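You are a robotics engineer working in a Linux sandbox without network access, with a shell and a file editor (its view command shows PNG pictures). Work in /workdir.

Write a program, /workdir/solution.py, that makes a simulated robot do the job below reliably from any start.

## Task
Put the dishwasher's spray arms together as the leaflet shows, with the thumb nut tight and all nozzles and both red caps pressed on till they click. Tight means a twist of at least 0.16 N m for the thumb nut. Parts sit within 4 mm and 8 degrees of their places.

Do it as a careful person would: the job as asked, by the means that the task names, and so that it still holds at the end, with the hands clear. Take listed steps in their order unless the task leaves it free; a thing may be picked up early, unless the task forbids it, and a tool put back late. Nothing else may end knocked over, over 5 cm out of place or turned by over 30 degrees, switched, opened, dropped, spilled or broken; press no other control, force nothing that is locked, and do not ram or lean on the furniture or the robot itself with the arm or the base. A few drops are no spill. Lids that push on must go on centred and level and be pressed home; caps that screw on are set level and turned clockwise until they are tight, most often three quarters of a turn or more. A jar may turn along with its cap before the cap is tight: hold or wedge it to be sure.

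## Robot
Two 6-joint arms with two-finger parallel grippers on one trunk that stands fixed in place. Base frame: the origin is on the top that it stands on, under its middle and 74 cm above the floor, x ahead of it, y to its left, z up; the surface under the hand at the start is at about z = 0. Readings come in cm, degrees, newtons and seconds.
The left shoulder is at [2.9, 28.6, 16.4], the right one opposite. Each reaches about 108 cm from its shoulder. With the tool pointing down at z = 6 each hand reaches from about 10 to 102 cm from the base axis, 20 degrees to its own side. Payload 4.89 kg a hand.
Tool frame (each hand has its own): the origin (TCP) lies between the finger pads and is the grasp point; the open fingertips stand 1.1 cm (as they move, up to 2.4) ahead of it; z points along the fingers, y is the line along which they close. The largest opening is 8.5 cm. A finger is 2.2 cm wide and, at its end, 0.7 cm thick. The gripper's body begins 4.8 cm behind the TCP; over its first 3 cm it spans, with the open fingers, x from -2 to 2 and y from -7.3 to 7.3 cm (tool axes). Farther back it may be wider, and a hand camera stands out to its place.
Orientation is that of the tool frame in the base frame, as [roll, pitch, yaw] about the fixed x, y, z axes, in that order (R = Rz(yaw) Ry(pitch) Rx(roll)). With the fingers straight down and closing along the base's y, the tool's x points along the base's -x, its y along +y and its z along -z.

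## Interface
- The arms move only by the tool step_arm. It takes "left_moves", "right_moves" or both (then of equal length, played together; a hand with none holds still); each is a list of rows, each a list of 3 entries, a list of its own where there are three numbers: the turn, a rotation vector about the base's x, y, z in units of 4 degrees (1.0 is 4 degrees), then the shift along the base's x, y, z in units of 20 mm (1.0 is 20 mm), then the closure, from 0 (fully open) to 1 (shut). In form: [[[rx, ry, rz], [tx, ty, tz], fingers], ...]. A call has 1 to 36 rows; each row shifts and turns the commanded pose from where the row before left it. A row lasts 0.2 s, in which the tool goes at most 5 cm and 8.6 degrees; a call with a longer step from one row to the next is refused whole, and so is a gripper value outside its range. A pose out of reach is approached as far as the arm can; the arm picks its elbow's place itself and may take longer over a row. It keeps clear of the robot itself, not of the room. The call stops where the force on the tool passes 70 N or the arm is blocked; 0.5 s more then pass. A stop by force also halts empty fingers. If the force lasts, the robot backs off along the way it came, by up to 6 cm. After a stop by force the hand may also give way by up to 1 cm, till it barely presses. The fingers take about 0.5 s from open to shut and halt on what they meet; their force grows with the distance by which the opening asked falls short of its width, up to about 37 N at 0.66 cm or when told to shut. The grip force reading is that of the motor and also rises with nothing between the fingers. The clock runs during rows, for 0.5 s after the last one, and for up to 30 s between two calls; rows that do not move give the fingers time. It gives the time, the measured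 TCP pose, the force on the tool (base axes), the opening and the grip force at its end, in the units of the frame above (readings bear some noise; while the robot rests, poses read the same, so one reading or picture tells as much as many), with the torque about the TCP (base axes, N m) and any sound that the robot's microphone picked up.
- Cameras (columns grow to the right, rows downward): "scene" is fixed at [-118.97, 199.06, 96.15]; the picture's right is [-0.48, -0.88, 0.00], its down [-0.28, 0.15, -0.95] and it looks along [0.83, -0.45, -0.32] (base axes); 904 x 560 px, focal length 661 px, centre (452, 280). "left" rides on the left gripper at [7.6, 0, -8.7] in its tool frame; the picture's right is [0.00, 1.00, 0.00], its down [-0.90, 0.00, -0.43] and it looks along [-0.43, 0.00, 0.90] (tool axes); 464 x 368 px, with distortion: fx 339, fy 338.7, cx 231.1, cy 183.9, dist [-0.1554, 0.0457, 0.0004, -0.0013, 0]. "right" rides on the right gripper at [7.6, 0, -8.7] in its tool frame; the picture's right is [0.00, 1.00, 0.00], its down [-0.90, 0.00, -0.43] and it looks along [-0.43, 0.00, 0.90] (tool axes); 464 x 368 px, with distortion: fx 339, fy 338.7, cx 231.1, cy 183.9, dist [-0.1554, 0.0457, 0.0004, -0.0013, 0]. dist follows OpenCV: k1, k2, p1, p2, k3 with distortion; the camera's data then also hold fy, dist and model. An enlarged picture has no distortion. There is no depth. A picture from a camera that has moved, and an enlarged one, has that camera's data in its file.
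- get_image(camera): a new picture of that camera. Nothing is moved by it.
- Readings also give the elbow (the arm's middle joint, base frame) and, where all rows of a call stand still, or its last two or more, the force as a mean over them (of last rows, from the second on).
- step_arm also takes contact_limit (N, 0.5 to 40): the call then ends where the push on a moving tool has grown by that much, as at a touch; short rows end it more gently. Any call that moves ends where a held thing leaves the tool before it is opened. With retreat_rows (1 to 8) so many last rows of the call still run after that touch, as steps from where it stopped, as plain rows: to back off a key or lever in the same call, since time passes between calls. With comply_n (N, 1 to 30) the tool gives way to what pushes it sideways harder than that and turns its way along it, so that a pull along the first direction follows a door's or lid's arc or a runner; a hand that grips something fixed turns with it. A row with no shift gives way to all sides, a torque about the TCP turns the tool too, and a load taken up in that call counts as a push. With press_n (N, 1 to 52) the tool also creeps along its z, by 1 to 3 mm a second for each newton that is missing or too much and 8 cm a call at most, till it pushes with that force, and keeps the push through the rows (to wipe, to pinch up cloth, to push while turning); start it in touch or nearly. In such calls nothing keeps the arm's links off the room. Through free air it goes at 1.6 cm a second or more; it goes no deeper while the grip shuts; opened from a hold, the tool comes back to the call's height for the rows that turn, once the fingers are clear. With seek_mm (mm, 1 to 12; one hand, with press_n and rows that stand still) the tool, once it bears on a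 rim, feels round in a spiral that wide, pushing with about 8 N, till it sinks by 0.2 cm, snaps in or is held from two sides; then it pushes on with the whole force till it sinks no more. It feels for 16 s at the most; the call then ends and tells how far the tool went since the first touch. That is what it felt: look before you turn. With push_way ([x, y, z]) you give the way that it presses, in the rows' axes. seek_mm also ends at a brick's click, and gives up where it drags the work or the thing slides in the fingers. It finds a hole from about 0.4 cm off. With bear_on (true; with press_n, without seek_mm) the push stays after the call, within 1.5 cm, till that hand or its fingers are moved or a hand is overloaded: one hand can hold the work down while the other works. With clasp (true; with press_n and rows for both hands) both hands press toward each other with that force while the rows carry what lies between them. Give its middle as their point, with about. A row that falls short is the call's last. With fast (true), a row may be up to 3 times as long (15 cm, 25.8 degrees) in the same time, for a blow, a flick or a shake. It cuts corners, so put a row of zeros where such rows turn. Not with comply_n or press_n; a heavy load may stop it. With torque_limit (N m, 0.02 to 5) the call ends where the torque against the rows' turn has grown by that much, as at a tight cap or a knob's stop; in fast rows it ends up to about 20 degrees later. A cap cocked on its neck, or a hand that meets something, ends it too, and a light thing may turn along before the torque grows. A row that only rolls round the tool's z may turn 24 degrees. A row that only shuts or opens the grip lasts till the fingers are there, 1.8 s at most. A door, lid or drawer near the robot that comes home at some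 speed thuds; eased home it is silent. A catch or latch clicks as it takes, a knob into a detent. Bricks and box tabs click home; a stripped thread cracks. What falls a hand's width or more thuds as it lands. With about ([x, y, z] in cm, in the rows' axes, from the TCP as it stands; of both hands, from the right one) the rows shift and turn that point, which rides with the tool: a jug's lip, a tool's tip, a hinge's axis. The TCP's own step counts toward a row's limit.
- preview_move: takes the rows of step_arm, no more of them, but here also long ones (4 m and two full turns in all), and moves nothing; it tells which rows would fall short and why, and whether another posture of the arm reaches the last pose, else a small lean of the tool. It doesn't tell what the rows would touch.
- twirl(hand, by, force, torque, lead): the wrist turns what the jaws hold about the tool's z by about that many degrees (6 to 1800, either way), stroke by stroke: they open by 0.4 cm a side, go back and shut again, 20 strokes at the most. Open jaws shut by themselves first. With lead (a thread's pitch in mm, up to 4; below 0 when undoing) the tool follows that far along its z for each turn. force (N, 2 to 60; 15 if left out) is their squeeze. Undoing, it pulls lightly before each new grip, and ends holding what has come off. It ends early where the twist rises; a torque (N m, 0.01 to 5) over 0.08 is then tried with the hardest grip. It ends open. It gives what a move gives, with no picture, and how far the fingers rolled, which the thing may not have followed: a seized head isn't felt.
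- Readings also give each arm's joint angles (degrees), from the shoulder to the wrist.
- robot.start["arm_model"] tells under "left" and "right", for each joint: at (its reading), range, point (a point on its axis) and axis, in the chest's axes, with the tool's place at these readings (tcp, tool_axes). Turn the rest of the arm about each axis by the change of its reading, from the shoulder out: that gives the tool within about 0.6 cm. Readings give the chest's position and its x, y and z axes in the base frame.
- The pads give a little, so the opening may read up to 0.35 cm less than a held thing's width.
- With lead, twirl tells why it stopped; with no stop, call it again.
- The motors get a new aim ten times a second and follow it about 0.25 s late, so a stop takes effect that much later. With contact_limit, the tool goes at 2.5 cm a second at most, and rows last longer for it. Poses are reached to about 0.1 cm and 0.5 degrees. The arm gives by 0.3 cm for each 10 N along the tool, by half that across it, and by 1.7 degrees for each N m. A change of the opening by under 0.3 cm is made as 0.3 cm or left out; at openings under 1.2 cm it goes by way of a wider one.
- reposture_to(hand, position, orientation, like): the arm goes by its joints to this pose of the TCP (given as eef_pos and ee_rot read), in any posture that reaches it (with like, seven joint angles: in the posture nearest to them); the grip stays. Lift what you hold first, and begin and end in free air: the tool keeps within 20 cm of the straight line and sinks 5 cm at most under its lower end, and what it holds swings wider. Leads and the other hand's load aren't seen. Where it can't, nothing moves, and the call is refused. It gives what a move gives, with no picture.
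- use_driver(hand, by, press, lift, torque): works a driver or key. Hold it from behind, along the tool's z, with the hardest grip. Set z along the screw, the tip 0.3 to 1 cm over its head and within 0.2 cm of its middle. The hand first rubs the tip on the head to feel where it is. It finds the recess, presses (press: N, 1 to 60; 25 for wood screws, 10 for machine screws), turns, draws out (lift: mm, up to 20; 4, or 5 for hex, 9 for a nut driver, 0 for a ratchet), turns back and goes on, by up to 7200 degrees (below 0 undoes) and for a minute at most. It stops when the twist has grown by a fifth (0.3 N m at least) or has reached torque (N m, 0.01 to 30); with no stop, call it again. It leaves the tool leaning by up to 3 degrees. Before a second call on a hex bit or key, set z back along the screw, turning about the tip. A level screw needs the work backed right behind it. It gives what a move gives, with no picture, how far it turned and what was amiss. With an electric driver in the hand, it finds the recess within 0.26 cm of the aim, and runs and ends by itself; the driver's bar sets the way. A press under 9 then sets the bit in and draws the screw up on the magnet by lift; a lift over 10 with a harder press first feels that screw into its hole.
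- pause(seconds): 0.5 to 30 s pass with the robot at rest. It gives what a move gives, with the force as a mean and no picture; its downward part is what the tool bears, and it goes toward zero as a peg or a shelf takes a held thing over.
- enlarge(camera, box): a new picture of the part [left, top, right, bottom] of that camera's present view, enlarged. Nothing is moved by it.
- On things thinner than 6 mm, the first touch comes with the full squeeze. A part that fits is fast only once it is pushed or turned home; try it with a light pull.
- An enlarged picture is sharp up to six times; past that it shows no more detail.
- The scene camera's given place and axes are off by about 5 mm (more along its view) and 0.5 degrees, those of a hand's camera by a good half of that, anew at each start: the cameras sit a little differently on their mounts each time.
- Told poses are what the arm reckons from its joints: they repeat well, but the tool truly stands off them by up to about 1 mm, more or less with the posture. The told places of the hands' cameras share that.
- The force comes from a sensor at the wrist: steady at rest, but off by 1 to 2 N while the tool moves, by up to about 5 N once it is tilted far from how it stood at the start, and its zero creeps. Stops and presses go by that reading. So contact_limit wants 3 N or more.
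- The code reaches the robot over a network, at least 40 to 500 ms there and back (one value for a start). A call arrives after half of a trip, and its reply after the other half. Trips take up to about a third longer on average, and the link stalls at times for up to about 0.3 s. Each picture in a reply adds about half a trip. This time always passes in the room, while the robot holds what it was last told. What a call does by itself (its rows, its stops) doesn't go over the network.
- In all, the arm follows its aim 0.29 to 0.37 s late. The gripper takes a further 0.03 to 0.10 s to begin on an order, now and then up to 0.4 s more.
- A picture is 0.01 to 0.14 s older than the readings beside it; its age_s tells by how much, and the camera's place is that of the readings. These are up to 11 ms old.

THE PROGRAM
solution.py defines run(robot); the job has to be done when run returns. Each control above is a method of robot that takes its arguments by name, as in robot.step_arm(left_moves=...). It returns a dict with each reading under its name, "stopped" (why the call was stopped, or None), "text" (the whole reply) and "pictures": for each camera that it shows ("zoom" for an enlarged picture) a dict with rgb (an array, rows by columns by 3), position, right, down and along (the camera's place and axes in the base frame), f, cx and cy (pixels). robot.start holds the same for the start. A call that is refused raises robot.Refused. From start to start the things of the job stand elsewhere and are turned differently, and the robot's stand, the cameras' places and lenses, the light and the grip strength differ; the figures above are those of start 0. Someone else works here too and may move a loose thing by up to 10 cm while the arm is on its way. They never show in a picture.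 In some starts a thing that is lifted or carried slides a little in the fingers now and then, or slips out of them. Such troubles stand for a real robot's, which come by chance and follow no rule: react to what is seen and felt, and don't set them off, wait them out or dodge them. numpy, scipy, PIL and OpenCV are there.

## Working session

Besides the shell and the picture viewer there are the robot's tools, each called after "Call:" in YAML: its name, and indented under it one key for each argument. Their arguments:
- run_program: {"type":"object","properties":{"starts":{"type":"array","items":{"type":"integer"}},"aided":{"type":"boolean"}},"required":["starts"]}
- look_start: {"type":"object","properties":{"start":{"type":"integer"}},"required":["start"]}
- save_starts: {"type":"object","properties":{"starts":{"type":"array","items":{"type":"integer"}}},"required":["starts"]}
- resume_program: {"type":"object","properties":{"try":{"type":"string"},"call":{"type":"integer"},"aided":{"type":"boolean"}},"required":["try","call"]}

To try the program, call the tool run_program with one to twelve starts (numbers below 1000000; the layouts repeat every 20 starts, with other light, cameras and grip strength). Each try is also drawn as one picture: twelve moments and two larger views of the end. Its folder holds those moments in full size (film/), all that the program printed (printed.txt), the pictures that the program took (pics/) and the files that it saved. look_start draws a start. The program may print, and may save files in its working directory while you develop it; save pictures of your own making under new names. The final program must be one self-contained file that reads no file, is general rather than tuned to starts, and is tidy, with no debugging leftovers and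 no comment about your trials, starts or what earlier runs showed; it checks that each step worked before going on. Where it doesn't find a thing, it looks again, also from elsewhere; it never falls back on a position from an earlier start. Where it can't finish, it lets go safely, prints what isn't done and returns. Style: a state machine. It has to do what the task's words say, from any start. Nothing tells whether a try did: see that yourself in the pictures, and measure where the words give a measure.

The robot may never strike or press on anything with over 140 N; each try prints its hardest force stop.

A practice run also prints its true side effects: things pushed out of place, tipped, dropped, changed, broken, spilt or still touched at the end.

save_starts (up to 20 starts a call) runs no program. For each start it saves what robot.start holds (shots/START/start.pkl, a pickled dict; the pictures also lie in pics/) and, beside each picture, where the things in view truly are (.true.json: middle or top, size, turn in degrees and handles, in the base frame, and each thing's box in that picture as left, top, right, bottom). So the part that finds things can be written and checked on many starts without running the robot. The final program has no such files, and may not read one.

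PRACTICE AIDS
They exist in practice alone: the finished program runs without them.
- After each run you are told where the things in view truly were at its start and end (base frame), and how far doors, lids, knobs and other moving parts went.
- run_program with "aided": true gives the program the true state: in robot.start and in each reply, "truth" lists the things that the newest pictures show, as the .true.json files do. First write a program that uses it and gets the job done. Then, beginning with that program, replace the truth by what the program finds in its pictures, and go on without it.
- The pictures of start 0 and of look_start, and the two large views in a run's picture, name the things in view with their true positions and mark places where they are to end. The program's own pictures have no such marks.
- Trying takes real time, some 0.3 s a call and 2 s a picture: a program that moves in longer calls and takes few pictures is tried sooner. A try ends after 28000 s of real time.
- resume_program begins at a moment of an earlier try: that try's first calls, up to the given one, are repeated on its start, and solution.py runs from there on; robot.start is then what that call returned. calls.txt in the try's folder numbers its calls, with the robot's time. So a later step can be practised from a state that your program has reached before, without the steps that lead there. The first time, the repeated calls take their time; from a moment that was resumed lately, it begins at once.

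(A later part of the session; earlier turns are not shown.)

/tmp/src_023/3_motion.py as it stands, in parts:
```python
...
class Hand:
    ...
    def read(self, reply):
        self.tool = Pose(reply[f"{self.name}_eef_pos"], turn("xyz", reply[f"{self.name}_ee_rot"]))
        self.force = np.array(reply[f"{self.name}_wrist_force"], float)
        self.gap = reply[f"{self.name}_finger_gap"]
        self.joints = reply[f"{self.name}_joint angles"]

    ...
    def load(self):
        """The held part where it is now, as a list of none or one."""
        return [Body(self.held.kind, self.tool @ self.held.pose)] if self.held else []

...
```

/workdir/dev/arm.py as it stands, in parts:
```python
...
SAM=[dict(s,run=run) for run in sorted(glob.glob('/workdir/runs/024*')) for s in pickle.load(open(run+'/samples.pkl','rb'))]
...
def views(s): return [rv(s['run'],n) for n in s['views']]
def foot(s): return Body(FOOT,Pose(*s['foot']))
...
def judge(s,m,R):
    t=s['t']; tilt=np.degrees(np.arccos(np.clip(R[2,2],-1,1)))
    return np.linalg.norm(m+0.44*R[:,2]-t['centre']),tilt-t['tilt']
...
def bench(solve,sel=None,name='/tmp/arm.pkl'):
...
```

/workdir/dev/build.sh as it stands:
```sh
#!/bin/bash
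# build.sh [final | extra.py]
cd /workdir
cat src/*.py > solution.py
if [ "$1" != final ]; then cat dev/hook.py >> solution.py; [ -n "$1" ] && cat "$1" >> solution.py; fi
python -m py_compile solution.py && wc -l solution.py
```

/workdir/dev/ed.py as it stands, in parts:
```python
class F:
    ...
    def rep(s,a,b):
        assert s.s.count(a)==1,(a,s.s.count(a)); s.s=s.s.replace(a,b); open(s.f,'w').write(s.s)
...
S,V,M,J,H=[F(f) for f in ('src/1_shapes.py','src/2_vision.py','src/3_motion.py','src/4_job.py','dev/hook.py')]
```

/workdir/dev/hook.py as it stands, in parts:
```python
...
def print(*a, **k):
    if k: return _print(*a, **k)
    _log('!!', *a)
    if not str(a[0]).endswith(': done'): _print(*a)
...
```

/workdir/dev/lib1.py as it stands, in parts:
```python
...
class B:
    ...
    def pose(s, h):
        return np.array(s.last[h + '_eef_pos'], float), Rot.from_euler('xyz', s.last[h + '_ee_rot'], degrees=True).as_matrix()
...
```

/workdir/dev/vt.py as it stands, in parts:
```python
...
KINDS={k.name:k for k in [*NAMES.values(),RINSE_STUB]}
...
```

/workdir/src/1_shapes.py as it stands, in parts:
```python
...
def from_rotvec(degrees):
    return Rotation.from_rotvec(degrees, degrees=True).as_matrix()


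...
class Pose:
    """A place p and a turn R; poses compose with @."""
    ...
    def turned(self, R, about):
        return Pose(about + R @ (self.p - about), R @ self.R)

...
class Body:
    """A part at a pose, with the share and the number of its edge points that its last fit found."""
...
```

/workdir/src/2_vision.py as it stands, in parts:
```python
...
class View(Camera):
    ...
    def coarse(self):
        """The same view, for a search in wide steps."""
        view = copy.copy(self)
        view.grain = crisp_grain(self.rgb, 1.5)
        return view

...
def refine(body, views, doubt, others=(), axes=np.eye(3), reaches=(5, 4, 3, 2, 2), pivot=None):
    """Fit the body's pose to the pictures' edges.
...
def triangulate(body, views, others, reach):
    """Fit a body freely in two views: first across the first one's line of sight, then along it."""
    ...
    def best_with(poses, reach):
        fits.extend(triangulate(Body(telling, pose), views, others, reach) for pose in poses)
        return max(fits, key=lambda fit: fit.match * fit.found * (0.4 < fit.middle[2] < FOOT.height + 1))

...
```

```bash
cd /workdir; sed -n 331,730p src/4_job.py
```

```text
        try:
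            for count in range(45):
                *aside, push = hand.force - zero
                if rig.clicked or push > MOST_PUSH or hand.tool.p[2] < floor.p[2]:
                    break
                centring = count < 8 and push > 5 and np.hypot(*aside) > 1.0
                down = 0.0 if centring else 0.1 if push < 8 else 0.16
                shift = np.r_[np.clip(SIDE_GIVE * np.array(aside), -0.06, 0.06), -down]
                counter = held_at.shifted(-UP * ARM_GIVE * lever * max(push + 20 * down, 0))
                if not rig.play({hand: [hand.aim.shifted(shift)], holder: [counter]}, 1.0, rest=0):
                    break
        finally:
            rig.play({hand: [hand.aim.at_height(hand.tool.p[2] + 0.1)], holder: [held_at]}, 1.0)

    def let_arm_settle(self):
        """Grip the arm afresh, so that it lies level again if it has slid in the holder's fingers."""
        self.rig.grip(self.holder, self.step.arm.hold_width + 0.7)
        self.rig.grip(self.holder)

    # ---- states

    def survey(self):
        """Find the parts on both trays, and from more views of them how the cameras sit."""
        rig = self.rig
        rig.play({hand: [hand.aim.at_height(max(hand.aim.p[2], 36)),
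                         hand.viewpoint([36, 37 * hand.side, 0], 47, lean=CAMERA_LEAN),
                         hand.viewpoint([36, 37 * hand.side, 0], 44, lean=CAMERA_LEAN)] for hand in rig.hands}, 4.0)
        views = {hand: [rig.picture(hand)] for hand in rig.hands}
        seen = []
        for kind in (CAP, NOZZLE, NUT, RING, WASH, SCREEN, RINSE):
            found = [body for hand in rig.hands for body in sight(views[hand][0], kind, TRAY_FLOOR)
                     if rig.nearer(body.middle) is hand and span(body.middle, (36, 37 * hand.side)) < 24
                     and not any(overlap(body, other) for other in seen)]
            seen += distinct(found)[:sum(step.kind is kind for step in self.steps)]
        own = {hand: [body for body in seen if rig.nearer(body.middle) is hand] for hand in rig.hands}
        middles = {hand: np.mean([body.middle for body in bodies], axis=0)
                   for hand, bodies in own.items() if len(bodies) > 2}
        for distance, yaw in ((30, 70), (25, 0), (30, -70)) if middles else ():
            rig.play({hand: [hand.viewpoint(middle, distance, yaw)] for hand, middle in middles.items()}, 4.0)
            for hand in middles:
                views[hand].append(rig.picture(hand))
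        for hand in middles:
            hand.mount, own[hand] = calibrate(views[hand], own[hand])
        self.loose = [body for hand in rig.hands for body in own[hand] if body.match > body.kind.match]
        self.homes = sorted(self.loose, key=lambda body: -body.middle[0])
        return State.FIND_FOOT

    def find_foot(self):
        """Look for the foot, with what is on it by now."""
        kind = self.assembly().kind
        near = (35, -2) if self.foot is None else self.foot.p[:2] + (3, 0)
        for place in [near] + sorted(LOOKOUTS, key=lambda place: span(place, near)):
            hand = self.hand if self.hand.held else self.rig.nearer(place)
            view = self.overlook(hand, place)
            found = [body for body in sight(view, kind, 0.0) if not any(overlap(body, other) for other in self.loose)]
            for body in found[:2]:
                body = self.confirm(hand, body)
                if body:
                    self.foot = body.pose
                    return State.PLAN
        return self.setback("the foot is nowhere to be seen", State.FINISH)

    def plan(self):
        """Choose the part, the hand and the place that come next, and what has to be done first."""
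        pending = [step for step in self.steps if not step.done]
        if not pending:
            return State.FINISH
        if self.foot is None:
            return State.FIND_FOOT
        kind = pending[0].kind
        if self.step.done or not self.step.placed:
            parts = [body for body in self.loose if body.kind is kind]
            if parts and not self.hand.held:
                self.part = max(parts, key=lambda body: (self.rig.nearer(body.middle) is self.hand, body.middle[0]))
                self.hand = self.rig.nearer(self.part.middle)
            self.step = min((step for step in pending if step.kind is kind),
                            key=lambda step: (round(self.turn_needed(step)), span(step.seat.p, (0, 0))))
            if not (parts or self.hand.held):
                return State.FIND_PART
            if self.hand.held and self.awkward:
                return State.LAY_DOWN
            if self.part.pose.tilt > TIPPED:
                return State.PICK
        if self.step.pressed and self.turn_needed(self.step):
            return State.TURN_ARMS
        if self.step.pressed and self.holder is not self.rig.other(self.hand):
            return State.HOLD_ARM
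        if self.step.placed:
            return State.CHECK
        if not self.hand.held:
            return State.PICK
        return State.PRESS_ON if self.step.pressed else State.THREAD_ON

    def turn_needed(self, step):
        """How far the arms have to turn clockwise till a step's stub is on the working hand's side."""
        angle = (bearing(self.foot.R @ step.seat.p) - 90 * self.hand.side) % 360
        return angle if step.pressed and 12 < angle < 348 else 0.0

    def find_part(self):
        """Look for a part that is not where it was, first near there."""
        kind = self.step.kind
        near = self.part.middle if self.part else LOOKOUTS[0]
        for hand in self.rig.hands:
            if hand is self.holder:
                self.park(hand)
        for place in [near] + sorted(LOOKOUTS, key=lambda place: span(place, near)):
            hand = self.rig.nearer(place)
            view = self.overlook(hand, place)
            for body in self.strays(view, kind, near)[:3]:
                body = self.confirm(hand, body)
                if body:
                    self.loose.append(body)
                    self.park(hand)
                    return State.PLAN
        return self.setback("it is nowhere to be seen", State.FINISH)

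    def pick(self):
        """Look at the part from close by, and take it."""
        rig, hand, part = self.rig, self.hand, self.part
        kind, opening = part.kind, part.kind.width + 1.5
        if self.holder is not rig.other(hand):
            self.park(rig.other(hand))
        ways = sorted(ways_to_take(part), key=lambda way: sum(map(way.resembles, self.tried)))
        poses = [taking(part, way) for way in ways]
        number = self.choose(hand, poses, opening, self.surroundings(but=part))
        if number is None:
            self.park(rig.other(hand))
            self.park(hand)
            number = self.choose(hand, poses, opening, self.surroundings(but=part))
        if number is None:
            return self.setback("it lies out of reach", State.FINISH)
        way, tipped = ways[number], part.pose.tilt > TIPPED
        self.tried.append(way)
        self.awkward = tipped or way.lean > 25 or abs(way.shift) > 1 or way.rise > 0
        self.loose.remove(part)
        rig.set_fingers(hand, opening)
        rig.travel(hand, taking(part, way).shifted(4.0 * UP))
        for _ in range(3):
            before = part
            view = rig.zoom(hand, part.middle, min(kind.radius, 5) + 2.5)
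            part = locate(part, [view], 2.5 if kind.long else 1.2, [self.assembly()], z=0.05)
            if part.match < kind.match:
                return self.setback("it is not where it was", State.FIND_PART)
            if span(part.middle, before.middle) < 0.5:
                break
            rig.go(hand, taking(part, way).shifted(4.0 * UP))
        self.part, grasp = part, taking(part, way)
        rig.go(hand, grasp.shifted(3.2 * UP))
        if rig.feel(hand, grasp, 8) > 0.3:
            return self.setback("the fingers met something", State.FIND_PART)
        if tipped and not kind.long:
            rig.feel(hand, grasp.shifted(-0.6 * UP), 4)
            rig.go(hand, hand.aim.at_height(hand.tool.p[2] + 0.25))
        rig.grip(hand)
        narrowest = RINSE.hold_width if kind.long and self.awkward else kind.width
        if not narrowest - 0.25 < hand.gap < kind.width + 0.25:
            rig.release(hand, max(hand.gap, kind.width))
            return self.setback("the fingers did not close on it", State.FIND_PART)
        held = hand.tool.inverse() @ part.pose
        hand.held, hand.taken_at, hand.taken_gap = Body(kind, held.shifted([0, -held.p[1], 0])), hand.tool, hand.gap
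        self.tried = []
        rig.go(hand, hand.aim.at_height(TRAVEL_Z), stride=2.0)
        return State.PLAN

    def let_go(self):
        """Open the fingers, which may have shut on something else once the part had left them."""
        hand, step = self.hand, self.step
        self.rig.release(hand, step.kind.width)
        self.part = Body(step.kind, Pose(hand.tool.p).at_height(TRAY_FLOOR))
        step.placed = span(hand.tool.p, self.seat.p) < 2.5
        return State.PLAN if step.placed else State.FIND_PART

    def lay_down(self):
        """Turn the held part toward upright as far as the wrist safely can, and lay it on a tray."""
        rig, hand, kind = self.rig, self.hand, self.step.kind
        self.park(rig.other(hand))
        x, y, z = hand.held.pose.R[:, 2]
        homes = [home for home in self.homes if (home.kind is kind or not (kind.long or home.kind.long))
                 and not any(overlap(home, body) for body in self.loose)]
        poses = []
        for home in sorted(homes, key=lambda home: rig.nearer(home.middle) is not hand):
            if kind.long:
                roll = np.clip(bearing([-z, y]), -MOST_ROLL, MOST_ROLL)
                turns = [tool_turn(wrap(home.pose.yaw, 180) + flip, 0, roll) for flip in (0, 180)]
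            else:
                turns = [tool_turn(30 * np.sign(home.middle[1]), np.clip(bearing([-z, x]), LEAST_LEAN, MOST_LEAN))]
            poses += [Pose(home.pose.apply(UP) - R @ hand.held.middle, R) for R in turns]
        raised = [pose.shifted(kind.long * UP) for pose in poses]
        number = self.choose(hand, raised, hand.gap + 1.1, self.surroundings())
        if number is None:
            raise Hindered("there is no room to lay it down")
        rig.travel(hand, poses[number].shifted(4.5 * UP))
        rig.feel(hand, poses[number].shifted(-0.5 * UP), 4)
        rig.go(hand, hand.aim.shifted(0.15 * UP))
        self.part = hand.load[0]
        rig.release(hand, hand.gap)
        rig.go(hand, hand.aim.shifted(-4 * hand.aim.R[:, 2]), stride=1.0)
        return self.setback("it had to be laid down and taken afresh", State.FIND_PART)

    def thread_on(self):
        """Put the held part down over the spindle."""
        rig, hand, kind = self.rig, self.hand, self.step.kind
        self.park(rig.other(hand))
        tool = self.line_up([-80 * hand.side, 80 * hand.side] if kind is RINSE else [0, -45 * hand.side])
        goal = tool.at_height(max(tool.p[2] - 0.1, FOOT.height - PALM + 0.25))
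        rig.feel(hand, goal, 8)
        if hand.tool.p[2] - tool.p[2] > kind.leeway:
            rig.seek(hand)
            tool = hand.tool.at_height(tool.p[2])
            rig.feel(hand, tool.at_height(goal.p[2]), 8)
        if hand.tool.p[2] - tool.p[2] > kind.leeway:
            return self.setback("it did not go down the spindle", State.PLAN)
        rig.go(hand, hand.aim.at_height(hand.tool.p[2] + 0.05))
        self.step.placed = True
        rig.release(hand, kind.width)
        return State.CHECK

    def tighten(self):
        """Screw the nut down, or back a little if it has gone tight too early."""
        rig, hand, step = self.rig, self.hand, self.step
        grasp = grasp_pose(np.r_[self.foot.p[:2], self.part.pose.p[2] + NUT.grip_z], NUT.width, 0)
        rig.set_fingers(hand, NUT.width + 1.5)
        rig.go(hand, grasp.at_height(hand.aim.p[2]), grasp.shifted(2 * UP))
        if rig.feel(hand, grasp, 8) > 0.3:
            return self.setback("the fingers met something", State.CHECK)
        way = -1 if step.fast else 1
        reply = rig.call("twirl", hand=hand.name, by=-400 if step.fast else 1800, force=20, torque=NUT_TORQUE,
                         lead=way * NUT_PITCH)
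        hand.aim = hand.tool
        rig.release(hand, NUT.width + 0.4)
        step.fast = way > 0 and "rose to the torque" in reply["text"]
        step.setbacks += 1
        return State.CHECK if step.setbacks <= MOST_SETBACKS else State.FINISH

    def turn_arms(self):
        """Take the wash arm by its lugs and turn both arms clockwise, the way that keeps the nut tight."""
        rig, hand = self.rig, self.rig.other(self.hand)
        self.park(self.hand)
        if hand is self.holder:
            self.holder = None
            rig.release(hand, hand.gap)

        def grasp(flip, by=0.0):
            return grasp_pose(self.foot.apply(LUGS_GRIP_Z * UP), LUGS_WIDTH, self.foot.yaw + flip - by)

        def arc(flip, by):
            return [grasp(flip, by * share) for share in (0.5, 1)]

        for most, flip in itertools.product((190, 95), (90, -90)):
            by = min(self.turn_needed(self.step), most)
            unwinds = hand.angles(grasp(flip))[0] > hand.angles(grasp(flip, by + 8))[0] + by
            if unwinds and rig.reaches(hand, *rig.route(hand, grasp(flip)), *arc(flip, by + 8)):
                break
        else:
            raise Hindered("the arms cannot be turned")
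        rig.set_fingers(hand, LUGS_WIDTH + 1.5)
        rig.travel(hand, grasp(flip).shifted(4.5 * UP))
        self.see_foot(hand, self.foot.apply(6 * UP), 10)
        rig.go(hand, grasp(flip).shifted(3.5 * UP))
        if rig.feel(hand, grasp(flip), 8) > 0.3:
            return self.setback("the fingers met something", State.PLAN)
        rig.grip(hand)
        if abs(hand.gap - LUGS_WIDTH) < 0.3:
            before = hand.tool.yaw
            rig.play({hand: arc(flip, by)}, 1.0, torque_limit=1.0)
            self.foot = self.foot.turned(turn("z", hand.tool.yaw - before), self.foot.p)
        else:
            self.step.setbacks += 1
        rig.release(hand, hand.gap + 0.3)
        rig.go(hand, hand.aim.shifted(4.5 * UP))
        self.see_foot(hand, self.foot.apply(6 * UP), 10)
        return State.PLAN

    def hold_arm(self):
        """Grip the half of the arm that lies across from the stub."""
        rig, hand, arm = self.rig, self.rig.other(self.hand), self.step.arm
        self.park(self.hand)

        def grasp(flip):
            outward = -unit(self.foot.R @ self.step.seat.p * [1, 1, 0])
            point = self.foot.p + arm.hold_at * outward + (arm.seat_z + arm.hold_z) * UP
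            return grasp_pose(point, arm.hold_width, bearing(outward) + flip)

        number = self.choose(hand, [grasp(180)], arm.hold_width + 1.6, self.loose)
        if number is None:
            raise Hindered("the arm cannot be held")
        rig.set_fingers(hand, arm.hold_width + 1.6)
        rig.travel(hand, grasp(180).shifted(4.5 * UP))
        self.see_foot(hand, grasp(180).p - 2 * UP, 9)
        rig.go(hand, grasp(180).shifted(3.8 * UP))
        if rig.feel(hand, grasp(180), 6) > 0.3:
            return self.setback("the fingers met something", State.PLAN)
        rig.grip(hand)
        if abs(hand.gap - arm.hold_width) > 0.3:
            rig.release(hand, max(hand.gap, arm.hold_width))
            return self.setback("the fingers did not close on the arm", State.PLAN)
        self.holder = hand
        return State.PLAN

    def press_yaws(self):
        """Yaws at a stub that keep the camera, or the body of a leaning hand, away from the holder."""
        outward = bearing(self.foot.R @ self.step.seat.p) + 180
        leaning = self.hand.held and self.hand.angles(self.hand.aim)[1] > 8
        return [outward + self.hand.side * off for off in ((135, 90, 180, 45) if leaning else (0, 45, 90))]

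    def press_on(self):
        """Press the held part onto its stub."""
        rig, hand, step = self.rig, self.hand, self.step
        tool = self.line_up(self.press_yaws())
        self.lean_on(tool.shifted(-0.5 * UP))
        if not rig.clicked and hand.tool.p[2] - tool.p[2] > step.entry - step.seat.p[2] - 0.1:
            return self.setback("it did not go onto its stub", State.PLAN)
        step.placed = True
        rig.release(hand, step.kind.width)
        self.let_arm_settle()
        return State.CHECK

    def push_home(self):
        """Push a part that stands on its stub home with shut fingers."""
        rig, hand, step = self.rig, self.hand, self.step
        home = grasp_pose(self.seat.apply(step.kind.height * UP), 0.0, hand.angles(hand.aim)[0])
        rig.grip(hand)
        rig.go(hand, home.at_height(hand.aim.p[2]), home.shifted(1.8 * UP))
        self.lean_on(home.shifted(-min(0.6 + 0.2 * step.setbacks, 1.4) * UP))
        rig.go(hand, hand.aim.shifted(UP))
        rig.grip(hand, step.kind.width + 1.5)
        self.let_arm_settle()
        return self.setback("it needed another push", State.CHECK)

    def straighten(self):
        """Grip a part that sits askew on its stub and turn it upright."""
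        rig, hand, part = self.rig, self.hand, self.part
        grasp = grasp_pose(part.pose.apply(0.4 * UP), part.kind.width, hand.angles(hand.aim)[0])
        ahead, across = toward_camera(grasp)
        askew = np.degrees(np.arcsin(part.pose.R[:, 2] @ ahead))
        rig.set_fingers(hand, part.kind.width + 1.5)
        rig.go(hand, grasp.at_height(hand.aim.p[2]), grasp.shifted(2 * UP))
        if rig.feel(hand, grasp, 6) < 0.3:
            rig.grip(hand)
            upright = hand.aim.turned(from_rotvec(askew * np.cross(ahead, UP)), part.pose.apply(0.5 * UP))
            rig.play({hand: [upright]}, 0.5)
            rig.release(hand, part.kind.width)
        return self.setback("it sat askew", State.CHECK)

    def check(self):
        """Look how the part sits, if need be also from another side."""
        hand, step, kind = self.hand, self.step, self.step.kind
        step.fast |= step.pressed and self.rig.clicked
        self.rig.clicked = False
        self.part = self.see_placed(hand, step.yaw)
        if self.part.match < kind.match:
            self.part = self.see_placed(hand, step.yaw - 25 * np.sign(wrap(step.yaw + 35 * hand.side)))
        part = self.part
        if part.match < kind.match and not step.fast:
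            step.placed = False
            return self.setback("it is not in its place", State.FIND_PART)
        if kind is WASH:
            self.foot = Pose(self.foot.p, level(part.pose).R)
        down, upright = part.pose.p[2] - step.seat.p[2] < MOST_PROUD, part.pose.tilt < MOST_ASKEW
        step.done = down and upright and (step.fast or not (step.pressed or kind is NUT))
        if step.done:
            print(f"{kind.name}: done")
            return State.PLAN
        if step.pressed and step.setbacks >= MOST_SETBACKS - 1:
            step.done = step.doubtful = True
            return State.PLAN
        if kind is NUT:
            return State.TIGHTEN
        if step.pressed:
            return State.PUSH_HOME if upright else State.STRAIGHTEN
        step.placed = False
        self.loose.append(part)
        return self.setback("it has not gone right down", State.PLAN)

    def finish(self):
        """Put down what is still held, take the hands clear and tell how it stands."""
        rig = self.rig
        for hand in sorted(rig.hands, key=lambda hand: hand is self.holder):
            try:
                if hand.held:
                    rig.travel(hand, hand.taken_at.shifted(3 * UP))
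                    rig.feel(hand, hand.taken_at, 5)
                    rig.release(hand, hand.gap)
                self.park(hand)
            except (Dropped, Hindered, rig.robot.Refused):
                hand.held = None
        missing = [step.kind.name for step in self.steps if step.doubtful or not step.done]
        print("Not done: " + ", ".join(missing) if missing else "The spray arms are together.")
        return State.DONE


def run(robot):
    Job(robot).run()
```

```bash
cd /workdir; cat dev/hook.py dev/toss.py dev/drop.py dev/arm.py /tmp/a10.py dev/ev.sh dev/ed.py
```

```text
# ================= DEV HOOK (not part of the final file)
import pickle, time, traceback
_LOG = open('log.txt', 'w'); _REC = []; _G = dict(n=0, truth=[], t=0.0, depth=0)
np.set_printoptions(precision=2, suppress=True, linewidth=200)
_N = {'red cap': 'flushing cap', 'nozzle': 'rinse nozzle', 'assembly': 'spindle foot'}
def _log(*a): print(*a, file=_LOG, flush=True)
class _Robot:
    def __init__(s, r): s.r = r; s.start = r.start; s.Refused = r.Refused
    def __getattr__(s, name):
        def f(**kw):
            _G['n'] += 1
            try: o = getattr(s.r, name)(**kw)
            except s.r.Refused as e:
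                _log('  #%d REFUSED' % _G['n'], name, e); raise
            if name == 'preview_move':
                if 'fall short' in o['text']: _log('  #%d preview' % _G['n'], o['text'][:150].replace('\n', ' '))
            elif name in ('get_image', 'enlarge'):
                t = o.get('truth')
                _G['truth'] = (t['things'] if isinstance(t, dict) else t) or []
                _G['pic'] = _G['n']
            else:
                _G['t'] = o['time_s']
                extra = [x[:110] for x in o['text'].split('\n') if not x.startswith(('time_s', 'left_', 'right_', 'chest', 'left joints', 'right joints', 'stops so far', 'truth', 'head pan'))]
                hs = [h for h in ('left', 'right') if h + '_moves' in kw or kw.get('hand') == h]
                _log('  #%d %.1f' % (_G['n'], o['time_s']), '' if name == 'step_arm' else name, *['%s %s %s F%s g%.2f' % (h[0], np.array(o[h + '_eef_pos']), np.round(Rotation.from_matrix(turn('xyz', o[h + '_ee_rot']) @ DOWN).as_euler('ZYX', degrees=True), 1), np.array(o[h + '_wrist_force']), o[h + '_finger_gap']) for h in hs],
                     {k: v for k, v in kw.items() if not k.endswith('_moves')} or '', extra or '')
            return o
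        return f
_view = Rig.view
def _v(self, hand, data):
    v = _view(self, hand, data); v.n = _G['n']
    d = {k: x for k, x in data.items() if k != 'rgb'}
    d['png'] = cv2.imencode('.png', data['rgb'][..., ::-1])[1].tobytes()
    pickle.dump(dict(data=d, mount=hand.mount, tool=(hand.tool.p, hand.tool.R), gap=hand.gap, hand=hand.name, truth=_G['truth'], state=_G.get('state')), open('v%04d.pkl' % v.n, 'wb'))
    return v
Rig.view = _v
def _ser(b): return (b.kind.name, getattr(b.kind, 'parts', None), b.pose.p, b.pose.R, b.match)
_joined = joined
def joined(parts):
    k = _joined(parts); k.parts = [(a.name, p.p, p.R) for a, p in parts]; return k
_refine = refine
def refine(body, views, doubt, others=(), **kw):
    b = _refine(body, views, doubt, others, **kw)
    if _G['depth'] == 0 and b.match > 0:
        ts = [t for t in _G['truth'] if t['name'] == _N.get(b.kind.name, b.kind.name)]
        s = ''
        if ts:
            t = min(ts, key=lambda t: np.linalg.norm(np.array(t['centre']) - b.middle))
            s = 'err %s tilt %s' % (b.middle - t['centre'], t['tilt'])
        _log('    fit', [v.n for v in views], b.kind.name, b.pose.p, 'yaw %.1f tilt %.1f' % (b.pose.yaw, b.pose.tilt), 'moved', b.pose.p - body.pose.p, 'm %.2f' % b.match, s)
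        _REC.append(dict(views=[v.n for v in views], state=_G.get('state'), before=_ser(body), after=_ser(b), doubt=doubt, others=[_ser(o) for o in others]))
        pickle.dump(_REC, open('fits.pkl', 'wb'))
    return b
def _quiet(f, show):
    def g(*a, **k):
        _G['depth'] += 1
        try: r = f(*a, **k)
        finally: _G['depth'] -= 1
        show(a, r); return r
    return g
sight = _quiet(sight, lambda a, r: r and _log('    sight', a[0].n, a[1].name, [(b.pose.p[:2].round(1).tolist(), round(b.match, 2)) for b in r[:7]]))
Job.strays = _quiet(Job.strays, lambda a, r: _log('    strays', a[1].n, a[2].name, [(b.middle.round(1).tolist(), round(b.match, 2)) for b in r[:5]], 'TRUE', [(t['centre'], t['tilt']) for t in _G['truth'] if t['name'] == _N.get(a[2].name, a[2].name) and all(span(t['centre'], b.middle) > 0.6 for b in a[0].loose) and not (t['centre'][2] > 6 and t['tilt'] < 5)]))
calibrate = _quiet(calibrate, lambda a, r: _log('    mount', r[0], [(b.kind.name[:4], b.pose.p[:2].round(2).tolist(), round(b.match, 2)) for b in r[1]]))
for _s in State:
    if hasattr(Job, _s.name.lower()):
        def _w(f, name):
            def g(self):
                _G['state'] = name
                if name != 'PLAN': _log('==', name, self.step.kind.name, self.hand.name, 'call', _G['n'], 't', _G['t'], 'cpu %.0f' % time.process_time())
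                if name in ('PLAN', 'TIGHTEN', 'CHECK', 'FIND_PART'): _save(self, name)
                if _STOP(self, name): return State.DONE
                return f(self)
            return g
        setattr(Job, _s.name.lower(), _w(getattr(Job, _s.name.lower()), _s.name))
def _held(f):
    def g(self, hand):
        b0 = hand.load[0]; _G['depth'] += 1
        try: f(self, hand)
        finally: _G['depth'] -= 1
        b = hand.load[0]; ts = [t for t in _G['truth'] if t['name'] == _N.get(b.kind.name, b.kind.name)]
        t = min(ts, key=lambda t: np.linalg.norm(np.array(t['centre']) - b.middle)) if ts else None
        _log('    held [%d]' % _G['pic'], b.kind.name, b.pose.p, 'tilt %.1f' % b.pose.tilt, 'moved', (b.middle - b0.middle) @ hand.tool.R, 'err %s tilt %s' % (b.middle - t['centre'], t['tilt']) if t else '')
        _REC.append(dict(views=[_G['pic']], state=_G.get('state'), before=_ser(b0), after=_ser(b), doubt=None, others=[]))
    return g
Job.see_held = _held(Job.see_held)
def _placed(f):
    def g(self, hand, yaw):
        _G['depth'] += 1
        try: b = f(self, hand, yaw)
        finally: _G['depth'] -= 1
        ts = [t for t in _G['truth'] if t['name'] == _N.get(b.kind.name, b.kind.name)]
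        t = min(ts, key=lambda t: np.linalg.norm(np.array(t['centre']) - b.middle)) if ts else None
        _log('    fit [%d] placed' % _G['pic'], b.kind.name, b.pose.p, 'yaw %.1f tilt %.1f' % (b.pose.yaw, b.pose.tilt), 'proud %.2f m %.2f' % (b.pose.p[2] - self.step.seat.p[2], b.match), 'err %s tilt %s' % (b.middle - t['centre'], t['tilt']) if t else '')
        _REC.append(dict(views=[_G['pic']], state=_G.get('state'), before=_ser(b), after=_ser(b), doubt=None, others=[_ser(self.assembly())]))
        pickle.dump(_REC, open('fits.pkl', 'wb'))
        return b
    return g
Job.see_placed = _placed(Job.see_placed)
_print = print
def print(*a, **k):
    if k: return _print(*a, **k)
    _log('!!', *a)
    if not str(a[0]).endswith(': done'): _print(*a)
def _STOP(job, name): return False
def _AFTER(job): pass
def _rec(f):
    def g(body, views, others):
        _G['depth'] += 1
        try: b = f(body, views, others)
        finally: _G['depth'] -= 1
        ts = [t for t in _G['truth'] if t['name'] == _N.get(b.kind.name, b.kind.name)]
        t = min(ts, key=lambda t: np.linalg.norm(np.array(t['centre']) - b.middle)) if ts else None
        _log('    recognise', [v.n for v in views], b.kind.name, b.middle, 'yaw %.1f tilt %.1f m %.2f' % (b.pose.yaw, b.pose.tilt, b.match), 'err %s tilt %s' % (b.middle - t['centre'], t['tilt']) if t else '')
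        _REC.append(dict(views=[v.n for v in views], state='RECOGNISE', before=_ser(body), after=_ser(b), doubt=None, others=[_ser(o) for o in others]))
        pickle.dump(_REC, open('fits.pkl', 'wb'))
        return b
    return g
recognise = _rec(recognise)
_KINDS = {k.name: k for k in (RINSE_STUB, FOOT, SCREEN, RING, WASH, RINSE, NUT, CAP, NOZZLE)}
_CLASSES = {c.__name__: c for c in (Job, Rig, Hand, Step, Body, Pose, Camera, Way)}
def _save(job, name):
    class P(pickle.Pickler):
        def persistent_id(s, o):
            if isinstance(o, Kind): return 'K' + o.name
            if isinstance(o, _Robot): return 'R'
            if isinstance(o, type) and o.__name__ in _CLASSES: return 'C' + o.__name__
    with open('job%04d.pkl' % _G['n'], 'wb') as f: P(f, protocol=2).dump((job, name, _G['n']))
_RESUME = None
def run(robot):
    try:
        if _RESUME:
            import io, base64
            r = _Robot(robot)
            class U(pickle.Unpickler):
                def persistent_load(s, i): return r if i == 'R' else _KINDS[i[1:]] if i[0] == 'K' else _CLASSES[i[1:]]
            job, name, _G['n'] = U(io.BytesIO(base64.b64decode(_RESUME))).load()
            Job.survey = lambda self: State[name]
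            job.run()
        else:
            job = Job(_Robot(robot)); job.run()
        _AFTER(job)
    except Exception:
        _log(traceback.format_exc()); raise
# experiment: parts are dropped on purpose again and again, to practise finding and righting them
import random, dataclasses
Step.pressed = property(lambda self: False)
_T = dict(rng=None, left=None)
_plan = Job.plan
def _next(job):
    k = _T['left'].pop(0) if _T['left'] else None
    job.steps = [Step(k, Pose(), 0.0)] if k else []
    if k: job.step = job.steps[0]; _log('!! NEXT', k.name)
def _p(self):
    if _T['rng'] is None:
        _T['rng'] = rng = random.Random(str(self.rig.robot.start['pictures']['left']['rgb'].sum()))
        _T['left'] = [WASH] * 3 + [RINSE] * 3 if rng.random() < _ARMS else [NUT] * 3 + [CAP] * 3 + [NOZZLE] * 3
        for kind in (CAP, NOZZLE):
            for b in sorted([b for b in self.loose if b.kind is kind], key=lambda b: -b.middle[0])[1:]: b.kind = dataclasses.replace(kind)
        _next(self)
    return _plan(self)
Job.plan = _p
def _t(self):
    rng, hand, rig, kind = _T['rng'], self.hand, self.rig, self.step.kind
    if self.step.setbacks:
        _log('!! RECOVERED', kind.name, self.step.setbacks)
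        home = next(h for h in self.homes if h.kind is kind)
        if _T['left'] and _T['left'][0] is kind: _next(self); return State.PLAN
        tool = self.placing(hand, home.pose, 0)
        rig.travel(hand, tool.shifted(2 * UP)); rig.feel(hand, tool, 4); rig.release(hand, kind.width)
        self.loose.append(Body(kind, home.pose)); _next(self)
        return State.PLAN
    home = next(h for h in self.homes if h.kind is kind)
    if kind.long:
        p = home.middle + [rng.uniform(-3, 3), -hand.side * rng.uniform(-3, 12), 0]
        R = tool_turn(rng.uniform(-25, 25), rng.uniform(-5, 5), rng.choice([-1, 1]) * rng.uniform(20, 45)); z = rng.uniform(12, 16)
    else:
        p = home.middle + [rng.uniform(-2, 5), -hand.side * rng.uniform(0, 8), 0]; p[0] = max(p[0], 33)
        R = tool_turn(rng.uniform(-25, 25), rng.uniform(25, 55)); z = rng.uniform(6, 10)
    rig.travel(hand, Pose([p[0], p[1], z], R)); _log('   DROP', kind.name)
    raise Dropped
Job.thread_on = _t
_finish = Job.finish
def _f(self):
    if self.steps:
        print('FAILED', self.step.kind.name); _log('!! FAILED'); kind = self.step.kind
        _T['left'] = [k for k in _T['left'] if k is not kind]
        if not self.hand.held:
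            _next(self); return State.PLAN
    return _finish(self)
Job.finish = _f
_sb = Job.setback
def _s(self, what, state):
    _log('!!', self.step.kind.name, what); self.step.setbacks += 1
    return state if self.step.setbacks <= 7 else State.FINISH
Job.setback = _s
_ARMS = 0.3
import random
_P = {'filter screen': (0.8, 2), 'bearing ring': (0.7, 2), 'wash arm': (0.6, 1), 'rinse arm': (0.6, 1), 'thumb nut': (0.6, 1), 'red cap': (0.5, 2), 'nozzle': (0.35, 3)}
_D = dict(rng=None, at=None, rows=0, held=False, count={})
_call = Rig.call
def _c(self, control, **a):
    if _D['rng'] is None: _D['rng'] = random.Random(str(self.robot.start['pictures']['left']['rgb'].sum()))
    rng = _D['rng']
    hand = next((h for h in self.hands if h.held), None)
    keys = [k for k in a if k.endswith('_moves')]
    if hand is None: _D['held'] = False
    elif control == 'step_arm' and keys == [hand.name + '_moves']:
        name = hand.held.kind.name
        if not _D['held']:
            _D['held'], _D['rows'] = True, 0
            tipped = (hand.tool @ hand.held.pose).tilt > 40
            _D['at'] = rng.randrange(1, 36) if not tipped and rng.random() < _P[name][0] and _D['count'].get(name, 0) < _P[name][1] else None
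        rows = a[keys[0]]
        if _D['at'] is not None and _D['rows'] + len(rows) > _D['at']:
            k = _D['at'] - _D['rows']; _D['at'] = None; _D['count'][name] = _D['count'].get(name, 0) + 1
            opening = float(np.clip(1 - (hand.held.kind.width + 0.5) / 8.5, 0, 1))
            a[keys[0]] = rows[:k] + [[r[0], r[1], opening] for r in (rows[k:] + [[[0, 0, 0], [0, 0, 0], 0]] * 3)[:3]]
            _log('   DROP', name, 'row', _D['rows'] + k)
            _call(self, control, **a)
            reply = _call(self, 'step_arm', **{keys[0]: [[[0, 0, 0], [0, 0, 0], 1.0]] * 2})
            reply['stopped'] = 'the held thing left the tool'
            return reply
        _D['rows'] += len(rows)
    return _call(self, control, **a)
Rig.call = _c
_finish = Job.finish
def _f(self):
    if self.step.pressed and not self.step.done and not self.hand.held:
        print('SKIPPED', self.step.kind.name); self.steps.remove(self.step)
        self.step = self.steps[0]
        return State.PLAN
    return _finish(self)
Job.finish = _f
# offline test set for arms; exec this, define solve(s)->Body, call bench(solve)
exec(open('/workdir/dev/vt.py').read())
from multiprocessing import Pool
import collections
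cv2.setNumThreads(1)
SAM=[dict(s,run=run) for run in sorted(glob.glob('/workdir/runs/024*')) for s in pickle.load(open(run+'/samples.pkl','rb'))]
for i,s in enumerate(SAM): s['i']=i
def views(s): return [rv(s['run'],n) for n in s['views']]
def foot(s): return Body(FOOT,Pose(*s['foot']))
def _guess(s):
    v=rv(s['run'],s['top']); kind=KINDS[s['kind']]; c=s['t']['centre']
    found=distinct(b for floor in (0.4,2,4) for b in guesses(v,kind,floor))
    found.sort(key=lambda b:0.01*span(b.middle,c)-b.match)
    return [(b.pose.p,b.pose.R,b.match) for b in found if b.match>0.6*kind.match][:3]
def judge(s,m,R):
    t=s['t']; tilt=np.degrees(np.arccos(np.clip(R[2,2],-1,1)))
    return np.linalg.norm(m+0.44*R[:,2]-t['centre']),tilt-t['tilt']
def _one(s):
    t0=time.process_time(); b=_SOLVE(s); return (b.middle,b.pose.R,b.match,b.found,time.process_time()-t0)
def bench(solve,sel=None,name='/tmp/arm.pkl'):
    global _SOLVE; _SOLVE=solve
    L=[s for s in SAM if sel is None or sel(s)]
    with Pool(2) as p: R=p.map(_one,L,1)
    pickle.dump({s['i']:r for s,r in zip(L,R)},open(name,'wb'))
    for k in ('rinse arm','wash arm'):
        ok=[];bad=[]
        for s,r in zip(L,R):
            if s['kind']!=k: continue
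            e,dt=judge(s,r[0],r[1])
            if e<0.5 and abs(dt)<10: ok.append((r[2],e,abs(dt)))
            else: bad.append('%d:t%d%+.0f/e%.1f/m%.2f'%(s['i'],s['t']['tilt'],dt,e,r[2]))
        if ok: ok=np.array(ok); print(k,'ok',len(ok),'match',np.percentile(ok[:,0],[0,10,50]),'err',np.percentile(ok[:,1],[50,90]),'dtilt',np.percentile(ok[:,2],[50,90]),'bad',len(bad),' '.join(bad))
    print('cpu',np.mean([r[4] for r in R]))
def start(s):
    kind=KINDS[s['kind']]; G=pickle.load(open('/tmp/armguess.pkl','rb'))[s['i']]
    G=[Body(kind,Pose(p,R),m) for p,R,m in G]; c=s['t']['centre']
    near=[b for b in G if span(b.middle,c)<8]
    return near[0] if near else Body(kind,Pose([c[0]+1,c[1]+1,.4],turn('z',s['t']['yaw']+90*(kind is RINSE)+3)))
def show(ids,which=(1,3),name='/tmp/arm.pkl',cols=4):
    R=pickle.load(open(name,'rb')); ims=[]
    for i in ids:
        s=SAM[i]; k=KINDS[s['kind']]; m,Q=R[i][:2]; b=Body(k,Pose(m-Q[:,2]*k.height/2,Q))
        for w in which: ims.append(overlay(rv(s['run'],s['views'][w]),[b],1,text='%d true %d fit %.0f m%.2f'%(i,s['t']['tilt'],b.pose.tilt,R[i][2])))
    sheet(ims,cols)
_G0=pickle.load(open('/tmp/armguess.pkl','rb')); _B0=pickle.load(open('/tmp/armbars.pkl','rb'))
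def start(s):
    kind=KINDS[s['kind']]
    for p,Q,m in _G0[s['i']][:1]+_B0[s['i']]:
        d=(p-s['t']['centre'])@Q
        if abs(d[0])<3.5 and abs(d[1])<2.5: return Body(kind,Pose(p,Q))
def false_start(s):
    kind=KINDS[s['kind']]
    return [Body(kind,Pose(p,Q)) for p,Q,m in _B0[s['i']] if span(p,s['t']['centre'])>5]
sel=lambda s: (s['t']['tilt']>8 or s['i']%4==0) and start(s) is not None
exec(open('/workdir/dev/arm.py').read())
def zoom(s): V=views(s); return recognise(start(s),[V[1],V[3]],[foot(s)])
bench(zoom,sel,'/tmp/arm.pkl')
#!/bin/bash
# ev.sh run  : setbacks and recognitions in short
python - "$1" <<'P'
import re,sys
out=[]
for l in open(sys.argv[1]+'/log.txt'):
    m=re.search(r'recognise \[(\d+).*?\[(.*?)\] yaw .*? tilt ([\d.]+) m ([\d.]+)(?: err \[(.*?)\] tilt (\d+))?',l)
    if m:
        p=[float(x) for x in m[2].split()]; e=sum(float(x)**2 for x in (m[5] or '99').split())**.5
        out.append('[%s %.0f,%.0f t%.0f/%s m%s%s]'%(m[1],p[0],p[1],float(m[3]),m[6],m[4][1:],' ERR%.1f'%e if e>.6 else ''))
    elif l.startswith('!! NEXT'): out.append('\n '+l.split()[-1]+':')
    elif l.startswith('!!') and not re.search('recovered|FAILED$|done$',l):
        out.append(re.sub(r'^(thumb nut|red cap|nozzle|wash arm|rinse arm|filter screen|bearing ring):? ','',l[3:].strip()).replace('it had to be laid down and taken afresh','LAID').replace('it slipped out of the fingers','slip').replace('the fingers ','').replace('there is no room to lay it down','NOROOM')+';')
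    elif 'passed its limit' in l or 'blocked' in l: out.append('STOP'+l.split()[0])
s=' '.join(out); print(re.sub(r'((?:[^;\n]+;))\1{2,}',r'\1 xN',s))
P
class F:
    def __init__(s,f): s.f='/workdir/'+f; s.s=open(s.f).read()
    def rep(s,a,b):
        assert s.s.count(a)==1,(a,s.s.count(a)); s.s=s.s.replace(a,b); open(s.f,'w').write(s.s)
    def between(s,a,b,new):
        assert s.s.count(a)==1,(a,s.s.count(a)); i=s.s.index(a); j=s.s.index(b,i+len(a)); s.s=s.s[:i]+new+s.s[j:]; open(s.f,'w').write(s.s)
S,V,M,J,H=[F(f) for f in ('src/1_shapes.py','src/2_vision.py','src/3_motion.py','src/4_job.py','dev/hook.py')]
```

```bash
cd /workdir; cat > /tmp/a11.py <<'E'
exec(open('/workdir/dev/arm.py').read())
R=pickle.load(open('/tmp/arm.pkl','rb'))
for i in (98,129,144,154):
    s=SAM[i]; k=KINDS[s['kind']]; m,Q=R[i][:2]; V=views(s); V=[V[1].coarse(),V[3].coarse()]
    t=replace(k,lengthwise=5)
    b=Body(t,Pose(m-Q[:,2]*k.height/2,Q))
    print(i,s['t']['tilt'],judge(s,m,Q),R[i][2:4])
    for roll in (0,90,180,270):
        c=Body(t,b.pose.turned(from_rotvec(roll*Q[:,0]),b.middle))
        c1=refine(c,V,(1,1,1,8,8,8),[foot(s)],reaches=(4,3,2,2))
        c2=triangulate(c,V,[foot(s)],0.1)
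        print('  ',roll,'plain %.2f %d'%(c1.match,c1.found),np.round(judge(s,c1.middle,c1.pose.R),1),'tri %.2f %d'%(c2.match,c2.found),np.round(judge(s,c2.middle,c2.pose.R),1))
E
python /tmp/a11.py
```

```text
98 90 (np.float64(4.840646371471141), np.float64(11.154911156741434)) (np.float64(0.29949874686716793), np.int64(239))
   0 plain 0.32 252 [ 4.8 12. ] tri 0.31 249 [ 4.7 12.2]
   90 plain 0.11 110 [  5.1 -73.7] tri 0.12 117 [  4.9 -71.3]
   180 plain 0.22 191 [  4.9 -12.2] tri 0.24 207 [  4.9 -12.2]
   270 plain 0.15 87 [ 4.8 72.4] tri 0.18 100 [ 4.7 77.2]
129 146 (np.float64(0.5666998572795428), np.float64(0.2982277229374404)) (np.float64(0.4629981024667932), np.int64(244))
   0 plain 0.46 241 [0.6 0.4] tri 0.46 243 [0.6 0.3]
   90 plain 0.20 128 [  0.7 -22.9] tri 0.17 108 [  0.6 -25.4]
   180 plain 0.26 242 [   0.5 -112.8] tri 0.25 226 [   0.8 -109.2]
   270 plain 0.17 148 [  0.3 -89.8] tri 0.17 145 [  0.4 -90.2]
144 22 (np.float64(0.8660046805064869), np.float64(134.256495270681)) (np.float64(0.53515625), np.int64(274))
   0 plain 0.54 276 [  0.9 134.1] tri 0.53 273 [  0.9 134.1]
   90 plain 0.16 133 [ 0.6 40.4] tri 0.17 142 [ 0.9 44.3]
   180 plain 0.61 537 [0.  1.7] tri 0.60 534 [0.  1.7]
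   270 plain 0.20 126 [ 0.6 99.7] tri 0.21 121 [ 1.6 86.9]
154 111 (np.float64(1.0148012960984563), np.float64(-46.159619167478326)) (np.float64(0.32908163265306123), np.int64(258))
   0 plain 0.36 279 [  1.  -45.2] tri 0.39 296 [  1.  -43.5]
   90 plain 0.15 135 [  0.7 -85.6] tri 0.18 169 [  1.3 -84.3]
   180 plain 0.50 334 [0.2 3. ] tri 0.64 399 [0.2 0.4]
   270 plain 0.20 98 [ 0.8 44.4] tri 0.27 135 [ 0.8 47.3]
```

```bash
cd /workdir; head -20 dev/vt.py; dev/build.sh final; time python /tmp/a10.py
```

```text
import pickle, glob, sys, time, numpy as np, cv2
for _f in sorted(glob.glob('/workdir/src/*.py')): exec(open(_f).read())
np.set_printoptions(precision=2,suppress=True,linewidth=200)
NAMES={'spindle foot':FOOT,'filter screen':SCREEN,'bearing ring':RING,'wash arm':WASH,'rinse arm':RINSE,'thumb nut':NUT,'flushing cap':CAP,'rinse nozzle':NOZZLE}
KINDS={k.name:k for k in [*NAMES.values(),RINSE_STUB]}
def toolpose(r,h): return Pose(r[h+'_eef_pos'],Rotation.from_euler('xyz',r[h+'_ee_rot'],degrees=True).as_matrix())
def load(f,mount=np.zeros(6),h=None):
    d=pickle.load(open(f,'rb')); hid=[]
    if 'reading' in d:
        r=d['reading']
        h=min(('left','right'),key=lambda h:np.linalg.norm(np.array(r[h+'_eef_pos'])-d['position']))
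        hid=[fingers(toolpose(r,h),r[h+'_finger_gap'])]
    v=View(d,mount,hid); v.hand=h
    return v
def rv(run,n):
    d=pickle.load(open('%s/v%04d.pkl'%(run,n),'rb')); data=d['data']
    data['rgb']=cv2.imdecode(np.frombuffer(data['png'],np.uint8),1)[...,::-1]
    v=View(data,d['mount'],[fingers(Pose(*d['tool']),d['gap'])]); v.d=d; v.tool=Pose(*d['tool']); v.n=n
    return v
def deser(s):
1689 solution.py
rinse arm ok 57 match [0.43 0.52 0.61] err [0.11 0.18] dtilt [0.27 1.29] bad 7 83:t90-77/e2.5/m0.17 85:t112+34/e4.9/m0.37 86:t90-3/e5.3/m0.19 98:t90+11/e4.8/m0.30 129:t146+0/e0.6/m0.46 144:t22+134/e0.9/m0.54 154:t111-46/e1.0/m0.33
wash arm ok 45 match [0.41 0.55 0.64] err [0.1  0.16] dtilt [0.31 1.08] bad 0 
cpu 5.459931848513763
real	5m2.557s
user	9m13.484s
sys	0m42.296s
```

```bash
cd /workdir; cat > /tmp/e1.py <<'E'
exec(open('/workdir/dev/ed.py').read())
V.rep("""    if kind.long:
        best = best_with([best.pose.turned(from_rotvec(180 * best.pose.R[:, 0]), best.middle)], 0.1)
""","""    for _ in range(3 * kind.long):
        best = best_with([best.pose.turned(from_rotvec(roll * best.pose.R[:, 0]), best.middle) for roll in (0, 180)], 1)
""")
E
python /tmp/e1.py; cat > /tmp/a12.py <<'E'
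src=open('/tmp/a10.py').read().replace("bench(zoom,sel,'/tmp/arm.pkl')","bench(zoom,lambda s:s['i'] in (83,85,86,98,129,144,154),'/tmp/arm2.pkl')")
exec(src)
E
time python /tmp/a12.py; cat dev/collect.py
```

```text
rinse arm ok 3 match [0.47 0.5  0.6 ] err [0.12 0.15] dtilt [0.45 1.44] bad 4 83:t90-77/e2.5/m0.17 85:t112+34/e4.9/m0.37 86:t90-3/e5.7/m0.19 98:t90+12/e4.7/m0.32
cpu 6.622343706571429
# experiment (aided): arms are dropped again and again and pictured, for an offline test set
import random
def _true(kind):
    return next((t for t in _G['truth'] if t['name'] == kind.name), None)
def _collect(self):
    rig = self.rig; rng = random.Random(str(rig.robot.start['pictures']['left']['rgb'].sum())); S = []
    for kind in (RINSE, WASH):
        home = next(h for h in self.homes if h.kind is kind); at = home.middle; hand = rig.nearer(at); self.hand = hand
        for k in range(9 if kind is RINSE else 7):
            v0 = self.overlook(hand, at); t = _true(kind)
            if not t: break
            c = np.array(t['centre']); yaw = wrap(t['yaw'] + 90 * (kind is RINSE), 180); ns = []
            if k:
                g = c + [rng.gauss(0, .7), rng.gauss(0, .7), rng.gauss(0, .7)]; f = yaw + rng.gauss(0, 3)
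                for y in (45, -45):
                    self.look_from(hand, hand.viewpoint(g, 36, f + y, 8))
                    ns += [rig.zoom(hand, g, 13.5).n, rig.zoom(hand, g, 6.5).n]
            if not (24 < c[0] < 47 and 8 < abs(c[1]) < 50 and c[2] < 5): break
            if t['tilt'] > 20 and not k: break
            G = grasp_pose(np.r_[c[:2], max(c[2] - 1.0, 0.75)], 3.0, yaw)
            rig.set_fingers(hand, 6.0); rig.travel(hand, G.shifted(4 * UP))
            if k:
                ns.append(rig.zoom(hand, c, 7.5).n)
                S.append(dict(kind=kind.name, t=t, top=v0.n, views=ns, foot=(self.foot.p, self.foot.R), mount=hand.mount)); pickle.dump(S, open('samples.pkl', 'wb'))
                _log('!! sample', kind.name, t)
            rig.feel(hand, G, 6); rig.go(hand, hand.aim.shifted(0.2 * UP)); rig.grip(hand)
            if hand.gap < 1: rig.grip(hand, 6.0); continue
            p = home.middle + [rng.uniform(-3, 1), -hand.side * rng.uniform(-3, 5), 0]
            roll = rng.choice([-1, 1]) * rng.uniform(15, 45); z = rng.uniform(9, 14)
            if t['tilt'] > 110: roll = 45 * np.sign(roll)
            try: rig.travel(hand, Pose([p[0], p[1], z], tool_turn(rng.uniform(-15, 15), rng.uniform(-4, 4), roll)))
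            except Hindered: pass
            rig.grip(hand, 7.5); at = p
    for h in rig.hands: self.park(h)
    return State.DONE
Job.plan = _collect
real	0m27.225s
user	0m42.820s
sys	0m4.164s
```

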